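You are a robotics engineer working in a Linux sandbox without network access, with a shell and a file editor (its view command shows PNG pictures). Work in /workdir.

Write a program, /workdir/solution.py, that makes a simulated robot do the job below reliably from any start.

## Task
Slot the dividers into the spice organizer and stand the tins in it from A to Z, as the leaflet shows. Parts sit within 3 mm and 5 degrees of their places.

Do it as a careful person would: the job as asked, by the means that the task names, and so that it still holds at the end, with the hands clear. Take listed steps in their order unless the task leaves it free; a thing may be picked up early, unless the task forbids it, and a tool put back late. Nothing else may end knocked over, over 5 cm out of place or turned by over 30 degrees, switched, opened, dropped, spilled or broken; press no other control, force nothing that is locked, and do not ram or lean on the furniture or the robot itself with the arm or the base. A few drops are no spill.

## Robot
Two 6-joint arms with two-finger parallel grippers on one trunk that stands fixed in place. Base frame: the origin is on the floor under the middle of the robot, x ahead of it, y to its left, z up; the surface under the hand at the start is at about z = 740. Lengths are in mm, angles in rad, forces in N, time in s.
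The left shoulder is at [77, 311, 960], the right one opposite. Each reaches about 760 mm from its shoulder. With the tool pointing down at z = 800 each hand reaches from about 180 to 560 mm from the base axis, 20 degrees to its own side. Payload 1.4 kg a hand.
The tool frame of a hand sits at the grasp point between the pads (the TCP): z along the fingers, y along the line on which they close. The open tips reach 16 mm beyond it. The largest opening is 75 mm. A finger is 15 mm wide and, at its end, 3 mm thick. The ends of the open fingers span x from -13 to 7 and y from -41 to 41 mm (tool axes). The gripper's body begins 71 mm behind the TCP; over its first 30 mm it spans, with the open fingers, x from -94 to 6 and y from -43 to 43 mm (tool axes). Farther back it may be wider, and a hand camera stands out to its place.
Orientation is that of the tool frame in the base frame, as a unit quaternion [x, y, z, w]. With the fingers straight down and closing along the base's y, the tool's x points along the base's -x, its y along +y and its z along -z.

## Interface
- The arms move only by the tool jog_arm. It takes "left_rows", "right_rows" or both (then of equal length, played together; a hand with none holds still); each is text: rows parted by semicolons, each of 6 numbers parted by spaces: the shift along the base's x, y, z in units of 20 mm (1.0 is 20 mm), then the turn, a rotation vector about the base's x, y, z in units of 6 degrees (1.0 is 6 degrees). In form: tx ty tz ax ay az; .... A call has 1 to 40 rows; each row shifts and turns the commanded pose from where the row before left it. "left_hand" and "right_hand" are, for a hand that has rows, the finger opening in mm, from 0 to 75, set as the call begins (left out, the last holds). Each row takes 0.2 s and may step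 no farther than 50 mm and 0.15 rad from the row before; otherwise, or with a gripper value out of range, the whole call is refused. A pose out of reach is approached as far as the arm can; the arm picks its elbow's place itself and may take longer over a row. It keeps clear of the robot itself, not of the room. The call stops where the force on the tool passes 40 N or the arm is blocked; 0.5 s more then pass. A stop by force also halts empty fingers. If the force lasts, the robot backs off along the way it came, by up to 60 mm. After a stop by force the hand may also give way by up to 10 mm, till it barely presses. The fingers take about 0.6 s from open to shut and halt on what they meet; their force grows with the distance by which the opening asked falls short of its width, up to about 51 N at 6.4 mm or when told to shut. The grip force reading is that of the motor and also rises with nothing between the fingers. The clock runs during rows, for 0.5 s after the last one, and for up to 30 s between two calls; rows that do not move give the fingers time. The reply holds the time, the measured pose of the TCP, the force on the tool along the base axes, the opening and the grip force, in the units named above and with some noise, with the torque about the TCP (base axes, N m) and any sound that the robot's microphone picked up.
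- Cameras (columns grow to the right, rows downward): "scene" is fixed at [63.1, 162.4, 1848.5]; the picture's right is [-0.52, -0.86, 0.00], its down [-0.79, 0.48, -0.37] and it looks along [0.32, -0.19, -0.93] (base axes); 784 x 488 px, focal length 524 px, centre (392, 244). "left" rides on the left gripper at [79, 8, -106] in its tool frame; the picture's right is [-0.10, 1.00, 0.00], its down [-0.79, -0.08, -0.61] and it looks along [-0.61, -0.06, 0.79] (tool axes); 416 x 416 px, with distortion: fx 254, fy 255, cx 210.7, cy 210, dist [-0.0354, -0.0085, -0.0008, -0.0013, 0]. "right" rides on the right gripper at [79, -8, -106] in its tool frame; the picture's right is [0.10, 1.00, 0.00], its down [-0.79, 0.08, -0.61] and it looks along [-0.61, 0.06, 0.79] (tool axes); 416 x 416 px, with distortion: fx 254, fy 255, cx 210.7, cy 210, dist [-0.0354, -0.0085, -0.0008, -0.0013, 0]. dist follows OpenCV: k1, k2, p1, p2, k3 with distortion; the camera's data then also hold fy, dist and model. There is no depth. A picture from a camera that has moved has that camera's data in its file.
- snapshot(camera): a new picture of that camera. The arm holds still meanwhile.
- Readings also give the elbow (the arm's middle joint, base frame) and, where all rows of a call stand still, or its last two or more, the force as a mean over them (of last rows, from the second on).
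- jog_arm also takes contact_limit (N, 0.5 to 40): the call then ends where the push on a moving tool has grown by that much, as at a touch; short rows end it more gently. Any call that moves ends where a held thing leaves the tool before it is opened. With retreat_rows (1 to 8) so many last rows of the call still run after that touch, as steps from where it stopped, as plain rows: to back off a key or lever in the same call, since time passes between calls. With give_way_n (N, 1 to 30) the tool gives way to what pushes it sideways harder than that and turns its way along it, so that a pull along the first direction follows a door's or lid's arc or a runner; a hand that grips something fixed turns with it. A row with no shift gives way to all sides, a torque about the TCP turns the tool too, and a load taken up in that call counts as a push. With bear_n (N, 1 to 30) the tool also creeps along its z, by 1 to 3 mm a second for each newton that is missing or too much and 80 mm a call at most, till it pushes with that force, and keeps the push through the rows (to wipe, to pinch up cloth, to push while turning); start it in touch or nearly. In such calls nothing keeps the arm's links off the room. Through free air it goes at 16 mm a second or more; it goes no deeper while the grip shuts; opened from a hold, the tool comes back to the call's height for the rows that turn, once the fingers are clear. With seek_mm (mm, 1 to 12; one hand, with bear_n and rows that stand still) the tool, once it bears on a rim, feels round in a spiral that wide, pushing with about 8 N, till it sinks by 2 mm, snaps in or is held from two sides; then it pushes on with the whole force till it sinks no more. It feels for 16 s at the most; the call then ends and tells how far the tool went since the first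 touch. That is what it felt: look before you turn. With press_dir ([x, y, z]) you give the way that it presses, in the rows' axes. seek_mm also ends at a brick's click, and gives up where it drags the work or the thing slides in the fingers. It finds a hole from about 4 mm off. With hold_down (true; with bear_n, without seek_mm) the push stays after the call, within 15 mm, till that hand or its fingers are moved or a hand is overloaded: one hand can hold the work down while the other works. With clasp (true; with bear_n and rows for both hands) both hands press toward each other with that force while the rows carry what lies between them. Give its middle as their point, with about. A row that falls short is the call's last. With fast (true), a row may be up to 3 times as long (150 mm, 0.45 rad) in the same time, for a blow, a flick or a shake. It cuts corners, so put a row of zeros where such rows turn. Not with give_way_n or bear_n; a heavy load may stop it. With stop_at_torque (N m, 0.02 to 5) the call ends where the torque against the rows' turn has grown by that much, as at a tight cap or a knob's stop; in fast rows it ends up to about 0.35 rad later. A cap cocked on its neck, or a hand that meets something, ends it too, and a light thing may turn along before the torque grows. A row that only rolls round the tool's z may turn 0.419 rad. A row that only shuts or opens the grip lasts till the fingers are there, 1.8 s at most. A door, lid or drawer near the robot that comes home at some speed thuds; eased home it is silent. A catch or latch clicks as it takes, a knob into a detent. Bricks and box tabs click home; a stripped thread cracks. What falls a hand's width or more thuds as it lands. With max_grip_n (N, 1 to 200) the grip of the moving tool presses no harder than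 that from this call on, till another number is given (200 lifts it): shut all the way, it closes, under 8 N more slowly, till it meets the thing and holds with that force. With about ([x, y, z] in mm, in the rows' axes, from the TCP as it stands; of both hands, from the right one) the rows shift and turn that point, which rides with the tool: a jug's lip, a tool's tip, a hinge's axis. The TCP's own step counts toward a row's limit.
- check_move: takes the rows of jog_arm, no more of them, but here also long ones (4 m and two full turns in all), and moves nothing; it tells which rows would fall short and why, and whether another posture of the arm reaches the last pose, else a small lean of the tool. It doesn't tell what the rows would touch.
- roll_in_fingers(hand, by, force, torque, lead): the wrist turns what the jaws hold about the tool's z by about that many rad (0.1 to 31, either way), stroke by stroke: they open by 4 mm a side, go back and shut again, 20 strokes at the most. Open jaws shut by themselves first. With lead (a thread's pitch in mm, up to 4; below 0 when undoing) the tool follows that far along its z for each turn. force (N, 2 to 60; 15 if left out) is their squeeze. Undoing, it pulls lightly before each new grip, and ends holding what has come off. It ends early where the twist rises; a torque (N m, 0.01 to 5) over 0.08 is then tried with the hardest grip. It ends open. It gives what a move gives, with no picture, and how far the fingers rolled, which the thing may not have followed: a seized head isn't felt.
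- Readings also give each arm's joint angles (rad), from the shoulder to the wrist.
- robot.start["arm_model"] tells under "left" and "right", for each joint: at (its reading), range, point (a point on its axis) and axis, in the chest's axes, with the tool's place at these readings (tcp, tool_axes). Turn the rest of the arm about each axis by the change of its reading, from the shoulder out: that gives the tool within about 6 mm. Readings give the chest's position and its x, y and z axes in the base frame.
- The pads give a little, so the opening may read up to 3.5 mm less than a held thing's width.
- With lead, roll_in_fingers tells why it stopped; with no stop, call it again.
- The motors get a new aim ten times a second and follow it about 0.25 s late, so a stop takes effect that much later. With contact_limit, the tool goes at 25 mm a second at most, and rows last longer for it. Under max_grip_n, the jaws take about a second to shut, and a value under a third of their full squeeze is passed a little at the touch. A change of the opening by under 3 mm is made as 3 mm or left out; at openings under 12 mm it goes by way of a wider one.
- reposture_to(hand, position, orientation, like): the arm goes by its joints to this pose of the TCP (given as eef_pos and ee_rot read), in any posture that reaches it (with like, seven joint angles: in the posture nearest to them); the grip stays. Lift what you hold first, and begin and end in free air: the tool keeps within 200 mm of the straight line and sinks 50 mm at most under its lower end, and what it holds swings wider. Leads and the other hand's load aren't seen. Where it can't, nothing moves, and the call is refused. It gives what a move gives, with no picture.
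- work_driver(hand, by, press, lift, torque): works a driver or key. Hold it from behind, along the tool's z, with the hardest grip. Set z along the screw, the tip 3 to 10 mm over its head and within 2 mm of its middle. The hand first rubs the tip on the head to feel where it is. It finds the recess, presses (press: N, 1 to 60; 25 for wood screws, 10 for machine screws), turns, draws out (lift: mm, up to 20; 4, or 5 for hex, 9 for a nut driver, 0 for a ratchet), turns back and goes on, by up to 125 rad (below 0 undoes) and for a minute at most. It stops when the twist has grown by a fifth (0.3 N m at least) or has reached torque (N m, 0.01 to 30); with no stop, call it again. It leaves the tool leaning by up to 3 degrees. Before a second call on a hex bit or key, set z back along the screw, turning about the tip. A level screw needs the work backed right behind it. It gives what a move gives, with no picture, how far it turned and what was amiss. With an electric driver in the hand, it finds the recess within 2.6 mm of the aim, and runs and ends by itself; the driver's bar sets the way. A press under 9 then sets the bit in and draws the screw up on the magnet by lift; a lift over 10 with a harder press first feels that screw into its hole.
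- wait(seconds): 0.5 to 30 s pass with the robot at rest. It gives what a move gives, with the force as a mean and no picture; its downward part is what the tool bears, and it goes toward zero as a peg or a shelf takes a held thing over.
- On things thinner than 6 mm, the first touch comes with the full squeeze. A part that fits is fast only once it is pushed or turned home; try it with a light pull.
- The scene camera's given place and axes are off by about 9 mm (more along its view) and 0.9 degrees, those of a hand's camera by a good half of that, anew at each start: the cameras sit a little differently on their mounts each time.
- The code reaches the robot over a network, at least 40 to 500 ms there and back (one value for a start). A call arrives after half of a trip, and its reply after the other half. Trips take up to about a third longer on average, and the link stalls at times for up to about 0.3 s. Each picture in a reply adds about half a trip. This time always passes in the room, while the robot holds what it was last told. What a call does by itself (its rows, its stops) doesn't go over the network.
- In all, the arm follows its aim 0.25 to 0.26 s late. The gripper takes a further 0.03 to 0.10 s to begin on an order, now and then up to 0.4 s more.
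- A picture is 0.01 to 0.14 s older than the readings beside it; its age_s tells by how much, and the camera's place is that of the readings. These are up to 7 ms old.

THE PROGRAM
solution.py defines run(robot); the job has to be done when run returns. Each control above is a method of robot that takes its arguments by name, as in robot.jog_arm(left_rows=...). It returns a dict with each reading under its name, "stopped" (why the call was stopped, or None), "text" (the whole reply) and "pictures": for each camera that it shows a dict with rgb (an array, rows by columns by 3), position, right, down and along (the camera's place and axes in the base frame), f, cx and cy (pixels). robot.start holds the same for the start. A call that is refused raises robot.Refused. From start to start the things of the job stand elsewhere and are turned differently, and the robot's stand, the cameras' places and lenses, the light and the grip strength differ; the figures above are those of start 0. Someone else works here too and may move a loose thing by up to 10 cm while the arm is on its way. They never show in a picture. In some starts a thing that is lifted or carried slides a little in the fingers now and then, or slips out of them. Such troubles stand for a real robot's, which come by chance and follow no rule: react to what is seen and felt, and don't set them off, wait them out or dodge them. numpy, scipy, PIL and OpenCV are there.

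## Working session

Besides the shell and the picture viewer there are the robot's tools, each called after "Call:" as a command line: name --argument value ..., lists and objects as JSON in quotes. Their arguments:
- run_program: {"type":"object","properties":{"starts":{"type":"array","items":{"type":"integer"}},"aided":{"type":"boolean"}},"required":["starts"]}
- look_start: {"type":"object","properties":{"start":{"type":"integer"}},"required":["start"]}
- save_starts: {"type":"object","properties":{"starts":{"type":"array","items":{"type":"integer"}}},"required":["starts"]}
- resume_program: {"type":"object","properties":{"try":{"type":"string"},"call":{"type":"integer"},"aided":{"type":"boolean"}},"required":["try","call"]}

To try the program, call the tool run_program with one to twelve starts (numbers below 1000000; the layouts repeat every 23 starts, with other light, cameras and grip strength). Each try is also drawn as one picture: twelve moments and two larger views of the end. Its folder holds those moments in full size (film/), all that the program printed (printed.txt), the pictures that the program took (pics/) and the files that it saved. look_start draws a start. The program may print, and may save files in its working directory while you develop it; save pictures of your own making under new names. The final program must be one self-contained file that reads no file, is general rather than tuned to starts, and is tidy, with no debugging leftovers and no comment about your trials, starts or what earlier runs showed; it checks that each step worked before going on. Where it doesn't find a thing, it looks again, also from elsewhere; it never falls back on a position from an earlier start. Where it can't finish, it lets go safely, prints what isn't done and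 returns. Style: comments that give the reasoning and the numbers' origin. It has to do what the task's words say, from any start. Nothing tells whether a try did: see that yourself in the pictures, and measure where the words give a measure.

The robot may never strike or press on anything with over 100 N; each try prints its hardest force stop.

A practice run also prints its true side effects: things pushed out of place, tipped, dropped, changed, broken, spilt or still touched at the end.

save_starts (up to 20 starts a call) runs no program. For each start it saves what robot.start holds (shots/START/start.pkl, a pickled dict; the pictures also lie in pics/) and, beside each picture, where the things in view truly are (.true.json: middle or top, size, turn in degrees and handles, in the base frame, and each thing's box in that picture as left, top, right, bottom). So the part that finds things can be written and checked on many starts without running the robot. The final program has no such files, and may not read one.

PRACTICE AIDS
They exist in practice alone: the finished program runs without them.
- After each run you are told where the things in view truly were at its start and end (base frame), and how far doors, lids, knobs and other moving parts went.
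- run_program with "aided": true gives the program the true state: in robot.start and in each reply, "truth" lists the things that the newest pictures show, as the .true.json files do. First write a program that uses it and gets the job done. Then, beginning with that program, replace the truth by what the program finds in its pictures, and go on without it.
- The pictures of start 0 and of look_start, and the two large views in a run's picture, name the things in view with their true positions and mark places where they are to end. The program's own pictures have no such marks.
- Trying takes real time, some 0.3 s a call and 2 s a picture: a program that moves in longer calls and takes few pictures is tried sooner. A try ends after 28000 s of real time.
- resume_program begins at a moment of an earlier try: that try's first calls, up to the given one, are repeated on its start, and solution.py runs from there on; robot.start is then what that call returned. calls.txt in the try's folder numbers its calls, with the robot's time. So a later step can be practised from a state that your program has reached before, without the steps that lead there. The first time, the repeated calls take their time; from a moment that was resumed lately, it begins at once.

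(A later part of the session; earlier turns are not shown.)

View /workdir/v/s.png

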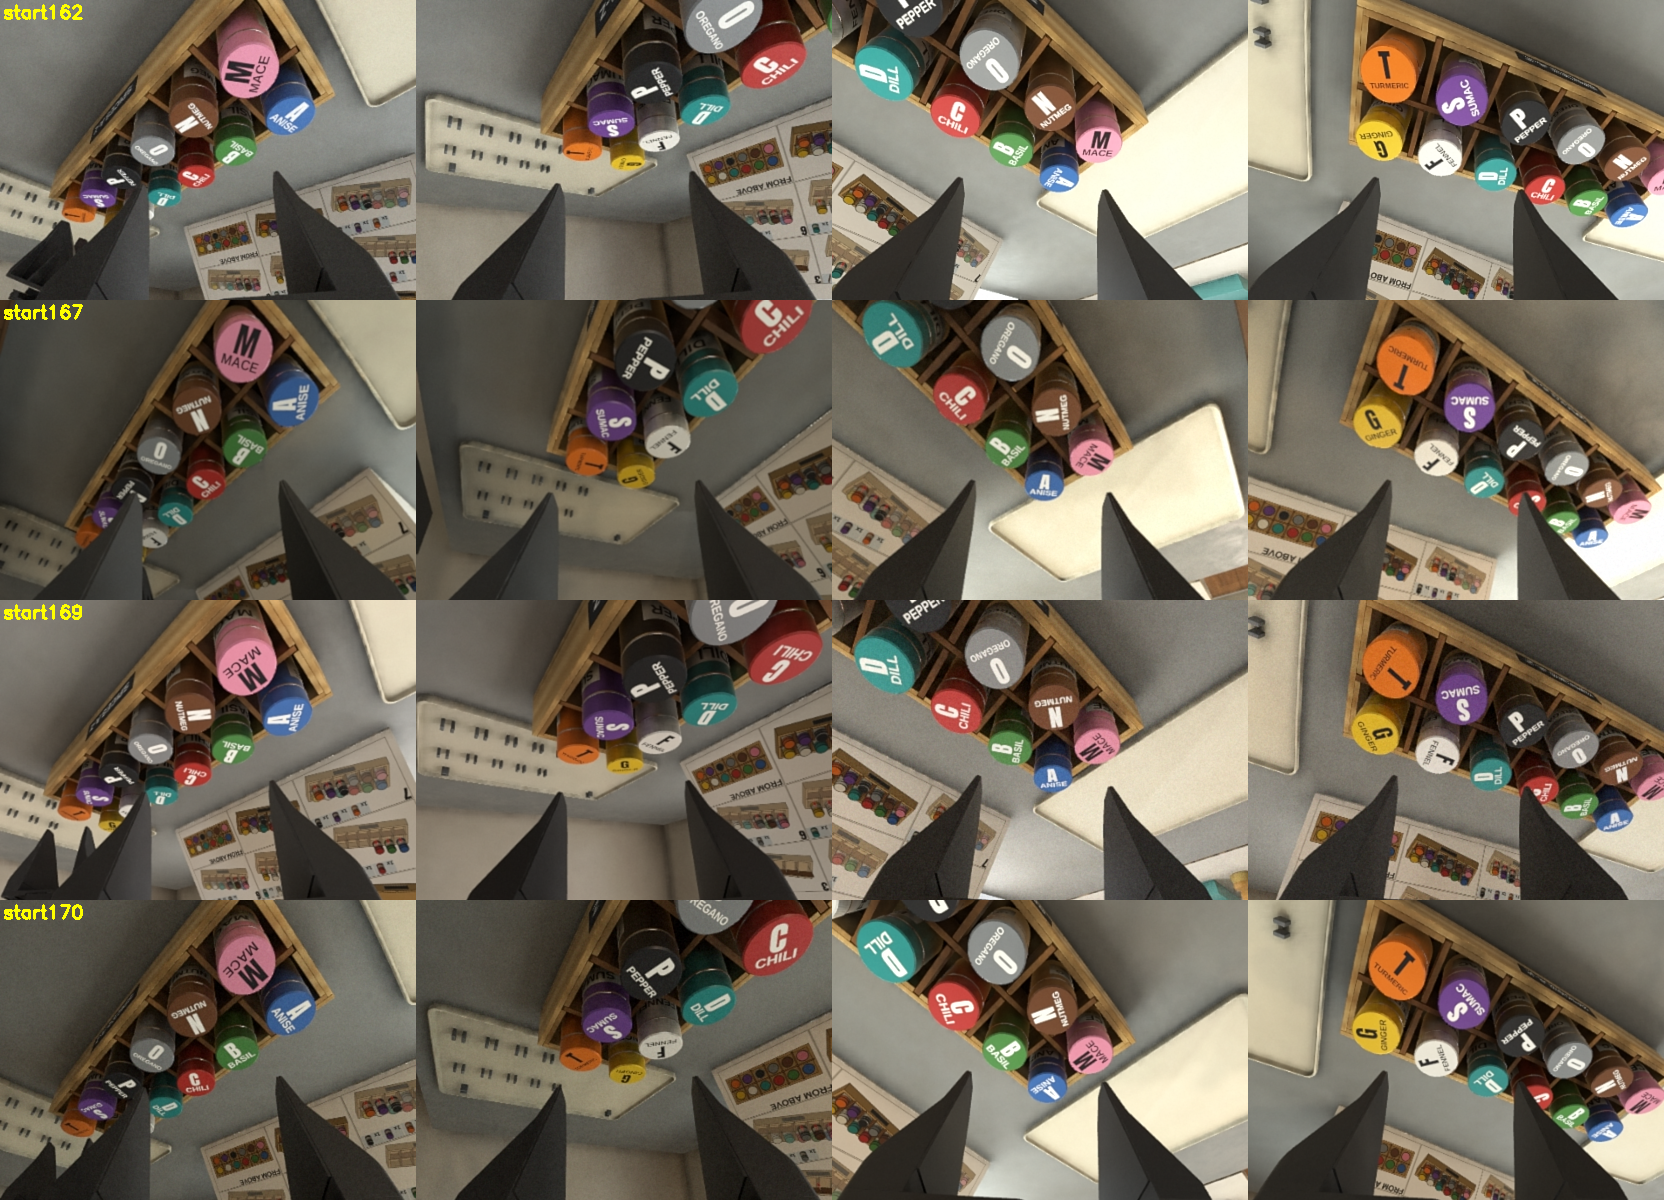

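Call:
run_program --starts '[172,173,174,176,177,178]' --aided false

```text
start 172: the program ran to its end; ended at 1321 s after 573 calls; force stops 0; side effects: none; picture: runs/056_start172/film.png
truly, at the start (base frame, mm): spice organizer middle [412.0, -190.0, 764.0], turned -90.0 degrees; short divider middle [263.0, -550.0, 764.0], turned -84.0 degrees; short divider middle [299.0, -546.0, 764.0], turned -84.0 degrees; short divider middle [335.0, -542.0, 764.0], turned -84.0 degrees; short divider middle [370.0, -538.0, 764.0], turned -84.0 degrees; short divider middle [406.0, -535.0, 764.0], turned -84.0 degrees; long divider middle [415.0, -642.0, 764.0], turned 6.0 degrees; anise tin middle [522.0, 140.0, 779.0], turned -106.0 degrees; basil tin middle [583.0, -61.0, 775.0], turned 162.0 degrees; chili tin middle [281.0, -244.0, 775.0], turned 140.0 degrees; dill tin middle [454.0, 153.0, 779.0], turned -94.0 degrees; fennel tin middle [540.0, -572.0, 779.0], turned -160.0 degrees; ginger tin middle [492.0, 70.0, 779.0], turned 173.0 degrees; mace tin middle [260.0, -143.0, 775.0], turned 148.0 degrees; nutmeg tin middle [558.0, -371.0, 775.0], turned -153.0 degrees; oregano tin middle [370.0, 310.0, 775.0], turned 96.0 degrees
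truly, at the end (base frame, mm): spice organizer middle [412.0, -190.0, 764.0], turned -90.0 degrees; short divider middle [412.0, -80.0, 769.0], turned 0.0 degrees; short divider middle [412.0, -135.0, 769.0], turned 0.0 degrees; short divider middle [412.0, -190.0, 769.0], turned 0.0 degrees; short divider middle [412.0, -245.0, 769.0], turned 0.0 degrees; short divider middle [412.0, -300.0, 769.0], turned 0.0 degrees; long divider middle [412.0, -191.0, 769.0], turned 90.0 degrees; anise tin middle [439.0, -52.0, 784.0], turned -121.0 degrees; basil tin middle [439.0, -108.0, 784.0], turned 177.0 degrees; chili tin middle [439.0, -162.0, 784.0], turned 87.0 degrees; dill tin middle [440.0, -217.0, 784.0], turned -95.0 degrees; fennel tin middle [438.0, -273.0, 784.0], turned -85.0 degrees; ginger tin middle [440.0, -327.0, 784.0], turned -179.0 degrees; mace tin middle [385.0, -54.0, 784.0], turned 110.0 degrees; nutmeg tin middle [383.0, -107.0, 784.0], turned -101.0 degrees; oregano tin middle [384.0, -163.0, 784.0], turned 43.0 degrees
All dividers and tins are in. The basil tin is farthest from its place, by 1.6 mm.

start 173: the program ran to its end; ended at 1620 s after 650 calls; force stops 0; side effects: none; picture: runs/056_start173/film.png
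truly, at the start (base frame, mm): spice organizer middle [388.0, -160.0, 764.0], turned 139.0 degrees; short divider middle [249.0, -430.0, 764.0], turned -90.0 degrees; short divider middle [285.0, -430.0, 764.0], turned -90.0 degrees; short divider middle [321.0, -430.0, 764.0], turned -90.0 degrees; short divider middle [357.0, -430.0, 764.0], turned -90.0 degrees; short divider middle [393.0, -430.0, 764.0], turned -90.0 degrees; long divider middle [391.0, -538.0, 764.0], turned 0.0 degrees; anise tin middle [491.0, 200.0, 779.0], turned -160.0 degrees; basil tin middle [391.0, 353.0, 775.0], turned -92.0 degrees; chili tin middle [464.0, -397.0, 779.0], turned -82.0 degrees; dill tin middle [385.0, 139.0, 779.0], turned 98.0 degrees; fennel tin middle [651.0, -372.0, 775.0], turned 145.0 degrees; ginger tin middle [290.0, 44.0, 775.0], turned 103.0 degrees; mace tin middle [670.0, 312.0, 775.0], turned 51.0 degrees; nutmeg tin middle [536.0, -472.0, 779.0], turned 29.0 degrees; oregano tin middle [555.0, 353.0, 775.0], turned -137.0 degrees
truly, at the end (base frame, mm): spice organizer middle [388.0, -160.0, 764.0], turned 139.0 degrees; short divider middle [304.0, -88.0, 769.0], turned 49.0 degrees; short divider middle [346.0, -123.0, 769.0], turned 49.0 degrees; short divider middle [387.0, -160.0, 769.0], turned 49.0 degrees; short divider middle [429.0, -196.0, 769.0], turned 49.0 degrees; short divider middle [471.0, -232.0, 769.0], turned 49.0 degrees; long divider middle [388.0, -159.0, 769.0], turned -41.0 degrees; anise tin middle [474.0, -272.0, 784.0], turned 121.0 degrees; basil tin middle [432.0, -234.0, 784.0], turned 144.0 degrees; chili tin middle [392.0, -199.0, 784.0], turned -86.0 degrees; dill tin middle [349.0, -163.0, 784.0], turned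 19.0 degrees; fennel tin middle [308.0, -126.0, 784.0], turned 179.0 degrees; ginger tin middle [267.0, -90.0, 784.0], turned 105.0 degrees; mace tin middle [510.0, -230.0, 784.0], turned -12.0 degrees; nutmeg tin middle [469.0, -193.0, 784.0], turned 58.0 degrees; oregano tin middle [427.0, -155.0, 784.0], turned 129.0 degrees
the long divider has shifted in the fingers
the basil tin is not where it was
the organizer is not where it was
All dividers and tins are in. The sumac tin is farthest from its place, by 1.5 mm.

start 174: the program ran to its end; ended at 1134 s after 516 calls; force stops 0; side effects: none; picture: runs/056_start174/film.png
truly, at the start (base frame, mm): spice organizer middle [419.0, 40.0, 764.0], turned -88.0 degrees; short divider middle [278.0, -357.0, 764.0], turned -81.0 degrees; short divider middle [313.0, -351.0, 764.0], turned -81.0 degrees; short divider middle [349.0, -346.0, 764.0], turned -81.0 degrees; short divider middle [384.0, -340.0, 764.0], turned -81.0 degrees; short divider middle [420.0, -334.0, 764.0], turned -81.0 degrees; long divider middle [435.0, -441.0, 764.0], turned 9.0 degrees; anise tin middle [540.0, 274.0, 779.0], turned 5.0 degrees; basil tin middle [298.0, 21.0, 775.0], turned -165.0 degrees; chili tin middle [302.0, -144.0, 775.0], turned 146.0 degrees; dill tin middle [388.0, 364.0, 779.0], turned -67.0 degrees; fennel tin middle [593.0, -119.0, 775.0], turned 123.0 degrees; ginger tin middle [310.0, 377.0, 779.0], turned 76.0 degrees; mace tin middle [229.0, 24.0, 775.0], turned 147.0 degrees; nutmeg tin middle [582.0, -46.0, 775.0], turned 14.0 degrees; oregano tin middle [265.0, 169.0, 775.0], turned 126.0 degrees
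truly, at the end (base frame, mm): spice organizer middle [419.0, 40.0, 764.0], turned -88.0 degrees; short divider middle [416.0, 151.0, 769.0], turned -178.0 degrees; short divider middle [418.0, 96.0, 769.0], turned 2.0 degrees; short divider middle [420.0, 40.0, 769.0], turned 1.0 degrees; short divider middle [421.0, -14.0, 769.0], turned 1.0 degrees; short divider middle [422.0, -70.0, 769.0], turned 2.0 degrees; long divider middle [419.0, 41.0, 769.0], turned 92.0 degrees; anise tin middle [444.0, 178.0, 784.0], turned -39.0 degrees; basil tin middle [445.0, 125.0, 784.0], turned -171.0 degrees; chili tin middle [446.0, 70.0, 784.0], turned 163.0 degrees; dill tin middle [447.0, 13.0, 784.0], turned -119.0 degrees; fennel tin middle [448.0, -41.0, 784.0], turned 148.0 degrees; ginger tin middle [450.0, -97.0, 784.0], turned 5.0 degrees; mace tin middle [389.0, 178.0, 784.0], turned 148.0 degrees; nutmeg tin middle [389.0, 124.0, 784.0], turned 14.0 degrees; oregano tin middle [391.0, 68.0, 784.0], turned 134.0 degrees
the ginger tin is not where it was
All dividers and tins are in. The oregano tin is farthest from its place, by 1.2 mm.

start 176: the program ran to its end; ended at 1619 s after 681 calls; force stops 0; side effects: none; picture: runs/056_start176/film.png
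truly, at the start (base frame, mm): spice organizer middle [472.0, -65.0, 764.0], turned 113.0 degrees; short divider middle [257.0, -373.0, 764.0], turned -93.0 degrees; short divider middle [293.0, -375.0, 764.0], turned -93.0 degrees; short divider middle [329.0, -377.0, 764.0], turned -93.0 degrees; short divider middle [365.0, -379.0, 764.0], turned -93.0 degrees; short divider middle [401.0, -380.0, 764.0], turned -93.0 degrees; long divider middle [394.0, -488.0, 764.0], turned -3.0 degrees; anise tin middle [338.0, 259.0, 779.0], turned 85.0 degrees; basil tin middle [289.0, -135.0, 775.0], turned -9.0 degrees; chili tin middle [446.0, -619.0, 775.0], turned 83.0 degrees; dill tin middle [454.0, 259.0, 779.0], turned 177.0 degrees; fennel tin middle [488.0, -337.0, 779.0], turned -15.0 degrees; ginger tin middle [346.0, 334.0, 779.0], turned -104.0 degrees; mace tin middle [423.0, 328.0, 779.0], turned 4.0 degrees; nutmeg tin middle [250.0, -210.0, 775.0], turned -177.0 degrees; oregano tin middle [259.0, 64.0, 775.0], turned -81.0 degrees
truly, at the end (base frame, mm): spice organizer middle [471.0, -65.0, 764.0], turned 112.0 degrees; short divider middle [431.0, 37.0, 769.0], turned 22.0 degrees; short divider middle [451.0, -14.0, 769.0], turned 22.0 degrees; short divider middle [472.0, -65.0, 769.0], turned 22.0 degrees; short divider middle [493.0, -116.0, 769.0], turned 22.0 degrees; short divider middle [513.0, -167.0, 769.0], turned 22.0 degrees; long divider middle [471.0, -65.0, 769.0], turned -68.0 degrees; anise tin middle [499.0, -204.0, 784.0], turned -6.0 degrees; basil tin middle [478.0, -151.0, 784.0], turned 20.0 degrees; chili tin middle [456.0, -100.0, 784.0], turned -170.0 degrees; dill tin middle [435.0, -49.0, 784.0], turned -176.0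 degrees; fennel tin middle [415.0, 2.0, 784.0], turned 52.0 degrees; ginger tin middle [395.0, 52.0, 784.0], turned -142.0 degrees; mace tin middle [549.0, -184.0, 784.0], turned -72.0 degrees; nutmeg tin middle [529.0, -132.0, 784.0], turned 137.0 degrees; oregano tin middle [508.0, -79.0, 784.0], turned -103.0 degrees
All dividers and tins are in. The pepper tin is farthest from its place, by 1.7 mm.

start 177: the program ran to its end; ended at 1313 s after 576 calls; force stops 0; side effects: none; picture: runs/056_start177/film.png
truly, at the start (base frame, mm): spice organizer middle [454.0, -162.0, 764.0], turned -117.0 degrees; short divider middle [370.0, -440.0, 764.0], turned -90.0 degrees; short divider middle [406.0, -440.0, 764.0], turned -90.0 degrees; short divider middle [442.0, -440.0, 764.0], turned -90.0 degrees; short divider middle [478.0, -440.0, 764.0], turned -90.0 degrees; short divider middle [514.0, -440.0, 764.0], turned -90.0 degrees; long divider middle [512.0, -548.0, 764.0], turned 0.0 degrees; anise tin middle [721.0, 338.0, 775.0], turned 86.0 degrees; basil tin middle [425.0, 320.0, 775.0], turned -161.0 degrees; chili tin middle [667.0, -175.0, 775.0], turned 93.0 degrees; dill tin middle [468.0, 239.0, 779.0], turned -14.0 degrees; fennel tin middle [577.0, -480.0, 779.0], turned -9.0 degrees; ginger tin middle [361.0, 320.0, 775.0], turned 165.0 degrees; mace tin middle [545.0, 254.0, 779.0], turned -112.0 degrees; nutmeg tin middle [619.0, -662.0, 775.0], turned -111.0 degrees; oregano tin middle [492.0, 126.0, 779.0], turned -147.0 degrees
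truly, at the end (base frame, mm): spice organizer middle [454.0, -162.0, 764.0], turned -117.0 degrees; short divider middle [504.0, -64.0, 769.0], turned -27.0 degrees; short divider middle [479.0, -113.0, 769.0], turned -27.0 degrees; short divider middle [454.0, -162.0, 769.0], turned -27.0 degrees; short divider middle [429.0, -211.0, 769.0], turned -27.0 degrees; short divider middle [404.0, -260.0, 769.0], turned -27.0 degrees; long divider middle [454.0, -162.0, 769.0], turned 63.0 degrees; anise tin middle [541.0, -52.0, 784.0], turned 20.0 degrees; basil tin middle [516.0, -100.0, 784.0], turned 163.0 degrees; chili tin middle [490.0, -151.0, 784.0], turned 96.0 degrees; dill tin middle [465.0, -199.0, 784.0], turned -70.0 degrees; fennel tin middle [440.0, -247.0, 784.0], turned 31.0 degrees; ginger tin middle [415.0, -297.0, 784.0], turned 121.0 degrees; mace tin middle [493.0, -28.0, 784.0], turned -177.0 degrees; nutmeg tin middle [466.0, -76.0, 784.0], turned -63.0 degrees; oregano tin middle [441.0, -126.0, 784.0], turned -176.0 degrees
All dividers and tins are in. The oregano tin is farthest from its place, by 1.5 mm.

start 178: the program ran to its end; ended at 1216 s after 573 calls; force stops 0; side effects: none; picture: runs/056_start178/film.png
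truly, at the start (base frame, mm): spice organizer middle [512.0, -150.0, 764.0], turned -90.0 degrees; short divider middle [371.0, -435.0, 764.0], turned -92.0 degrees; short divider middle [407.0, -436.0, 764.0], turned -92.0 degrees; short divider middle [443.0, -437.0, 764.0], turned -92.0 degrees; short divider middle [479.0, -438.0, 764.0], turned -92.0 degrees; short divider middle [515.0, -439.0, 764.0], turned -92.0 degrees; long divider middle [510.0, -546.0, 764.0], turned -2.0 degrees; anise tin middle [542.0, 370.0, 775.0], turned 6.0 degrees; basil tin middle [443.0, 272.0, 779.0], turned 147.0 degrees; chili tin middle [636.0, -707.0, 775.0], turned -76.0 degrees; dill tin middle [486.0, 160.0, 779.0], turned -21.0 degrees; fennel tin middle [633.0, -212.0, 775.0], turned -82.0 degrees; ginger tin middle [608.0, 386.0, 775.0], turned -133.0 degrees; mace tin middle [666.0, -8.0, 775.0], turned -115.0 degrees; nutmeg tin middle [652.0, -281.0, 775.0], turned -151.0 degrees; oregano tin middle [358.0, 0.0, 775.0], turned -157.0 degrees
truly, at the end (base frame, mm): spice organizer middle [512.0, -150.0, 764.0], turned -90.0 degrees; short divider middle [513.0, -39.0, 769.0], turned 0.0 degrees; short divider middle [513.0, -95.0, 769.0], turned 0.0 degrees; short divider middle [512.0, -149.0, 769.0], turned 0.0 degrees; short divider middle [512.0, -205.0, 769.0], turned 0.0 degrees; short divider middle [512.0, -260.0, 769.0], turned 0.0 degrees; long divider middle [512.0, -149.0, 769.0], turned 90.0 degrees; anise tin middle [541.0, -13.0, 784.0], turned -47.0 degrees; basil tin middle [540.0, -68.0, 784.0], turned 94.0 degrees; chili tin middle [540.0, -123.0, 784.0], turned -31.0 degrees; dill tin middle [539.0, -178.0, 784.0], turned -14.0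 degrees; fennel tin middle [539.0, -233.0, 784.0], turned -45.0 degrees; ginger tin middle [539.0, -288.0, 784.0], turned -171.0 degrees; mace tin middle [485.0, -13.0, 784.0], turned -130.0 degrees; nutmeg tin middle [483.0, -67.0, 784.0], turned -129.0 degrees; oregano tin middle [484.0, -122.0, 784.0], turned -157.0 degrees
All dividers and tins are in. The nutmeg tin is farthest from its place, by 1.5 mm.
```

```bash
cd /workdir && cmp solution.py final_v2.py && echo same && wc -l solution.py && cat t96.py && cat tru2.py && ls && ls runs 2>/dev/null | tail -20
```

```text
same
2654 solution.py
"""last inspection pictures of each try of a run"""
import sys,glob,cv2,numpy as np,os
rows=[]
for d in sorted(glob.glob(f'/workdir/runs/{sys.argv[1]}*')):
    F=sorted([f for f in glob.glob(d+'/pics/*.png') if 'scene' not in f],key=lambda f:int(os.path.basename(f).split('_')[0]))[-4:]
    r=np.hstack([cv2.imread(f)[:300] for f in F]);cv2.putText(r,d[-8:],(3,18),0,.6,(0,255,255),2);rows.append(r)
cv2.imwrite('/workdir/v/s.png',np.vstack(rows))
"""lines: bx by yaw | 5 shorts x y | long x y | 9 tins x y"""
import sys,numpy as np
cells=np.array([(55*c,55*r) for r in (.5,-.5) for c in np.arange(-2.5,3)])[:9]
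for line in sys.stdin:
    n,*v=line.replace('|',' ').split();v=np.array(v,float);c,a=v[:2],np.radians(v[2]);P=v[3:].reshape(-1,2);sh,lo,t=P[:5],P[5],P[6:]
    R=lambda a:np.array([[np.cos(a),np.sin(a)],[-np.sin(a),np.cos(a)]])
    loc=(sh-c)@R(a).T;a+=np.clip(.6*np.polyfit(loc[:,0],loc[:,1],1)[0],-.009,.009);o=np.vstack([sh,lo,c]).mean(0)
    d=(np.vstack([sh,lo])-o)@R(a).T;d[:,0]-=55*np.round(d[:,0]/55)
    print(n,'dividers',np.linalg.norm(d,axis=1).max().round(1),'tins',np.linalg.norm((t-o)@R(a).T-cells,axis=1).round(1))
boxes.py
cal.pkl
cands.pkl
dv.py
e1.py
e2.py
e3.py
e4.py
ed.py
ev.py
final_v2.py
fits.pkl
fits2.pkl
hd.py
lay.py
layouts.pkl
lg.sh
m
m_old1
m_old2
m_old3
m_old4
m_old5
mk.sh
mkfinal.py
pics
pv.py
runs
shots
solution.py
src
st.sh
st139.pkl
start0
sv.py
t1.py
t10.py
t11.py
t12.py
t13.py
t14.py
t15.py
t16.py
t17.py
t18.py
t19.py
t2.py
t20.py
t21.py
t22.py
t23.py
t24.py
t25.py
t26.py
t27.py
t28.py
t29.py
t3.py
t30.py
t31.py
t32.py
t33.py
t34.py
t35.py
t36.py
t37.py
t38.py
t4.py
t40.py
t41.py
t42.py
t43.py
t44.py
t45.py
t46.py
t47.py
t48.py
t49.py
t5.py
t50.py
t51.py
t52.py
t53.py
t54.py
t55.py
t56.py
t57.py
t58.py
t59.py
t6.py
t60.py
t61.py
t62.py
t63.py
t64.py
t65.py
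t66.py
t67.py
t68.py
t69.py
t7.py
t70.py
t71.py
t72.py
t73.py
t74.py
t75.py
t76.py
t77.py
t78.py
t79.py
t8.py
t80.py
t81.py
t82.py
t83.py
t84.py
t85.py
t86.py
t87.py
t88.py
t89.py
t9.py
t90.py
t91.py
t92.py
t93.py
t94.py
t95.py
t96.py
th.sh
tr.py
tru.py
tru2.py
v
x1.py
x10.py
x11.py
x12.py
x13.py
x14.py
x15.py
x16.py
x17.py
x18.py
x19.py
x2.py
x20.py
x21.py
x3.py
x4.py
x5.py
x6.py
x7.py
x8.py
x9.py
z.py
052_start102
052_start106
052_start118
052_start122
053_start138
053_start139
053_start140
053_start142
053_start143
054_start139
055_start162
055_start167
055_start169
055_start170
056_start172
056_start173
056_start174
056_start176
056_start177
056_start178
```

```bash
cd /workdir && python3 t96.py 056 && python3 tru2.py <<'E'
172 412 -190 -90 | 412 -80 412 -135 412 -190 412 -245 412 -300 | 412 -191 | 439 -52 439 -108 439 -162 440 -217 438 -273 440 -327 385 -54 383 -107 384 -163
173 388 -160 139 | 304 -88 346 -123 387 -160 429 -196 471 -232 | 388 -159 | 474 -272 432 -234 392 -199 349 -163 308 -126 267 -90 510 -230 469 -193 427 -155
174 419 40 -88 | 416 151 418 96 420 40 421 -14 422 -70 | 419 41 | 444 178 445 125 446 70 447 13 448 -41 450 -97 389 178 389 124 391 68
176 471 -65 112 | 431 37 451 -14 472 -65 493 -116 513 -167 | 471 -65 | 499 -204 478 -151 456 -100 435 -49 415 2 395 52 549 -184 529 -132 508 -79
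177 454 -162 -117 | 504 -64 479 -113 454 -162 429 -211 404 -260 | 454 -162 | 541 -52 516 -100 490 -151 465 -199 440 -247 415 -297 493 -28 466 -76 441 -126
178 512 -150 -90 | 513 -39 513 -95 512 -149 512 -205 512 -260 | 512 -149 | 541 -13 540 -68 540 -123 539 -178 539 -233 539 -288 485 -13 483 -67 484 -122
E
ls runs/056_start172 runs/056_start172/film; for d in runs/056*; do echo == $d; cat $d/printed.txt; done
```

```text
172 dividers 0.9 tins [0.8 0.6 0.8 0.8 1.5 0.8 1.4 1.6 0.6]
173 dividers 0.8 tins [1.5 0.6 1.7 0.6 0.9 1.4 1.1 1.1 2.1]
174 dividers 0.9 tins [1.6 1.3 1.1 1.1 1.3 1.3 1.6 1.8 0.8]
176 dividers 0.7 tins [1.8 1.2 1.  1.2 0.9 0.3 1.8 1.2 1.3]
177 dividers 0.0 tins [0.  1.  1.4 1.  1.4 1.  1.4 1.  1.4]
178 dividers 0.7 tins [1.1 0.8 0.8 1.1 1.  0.9 1.  2.1 0.9]
runs/056_start172:
calls.txt
film
film.png
pics
printed.txt
solution.py

runs/056_start172/film:
00_0s.png
01_42s.png
02_98s.png
03_129s.png
04_211s.png
05_311s.png
06_444s.png
07_614s.png
08_848s.png
09_989s.png
10_1162s.png
11_1321s.png
== runs/056_start172
All dividers and tins are in. The basil tin is farthest from its place, by 1.6 mm.
== runs/056_start173
the long divider has shifted in the fingers
the basil tin is not where it was
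the organizer is not where it was
All dividers and tins are in. The sumac tin is farthest from its place, by 1.5 mm.
== runs/056_start174
the ginger tin is not where it was
All dividers and tins are in. The oregano tin is farthest from its place, by 1.2 mm.
== runs/056_start176
All dividers and tins are in. The pepper tin is farthest from its place, by 1.7 mm.
== runs/056_start177
All dividers and tins are in. The oregano tin is farthest from its place, by 1.5 mm.
== runs/056_start178
All dividers and tins are in. The nutmeg tin is farthest from its place, by 1.5 mm.
```

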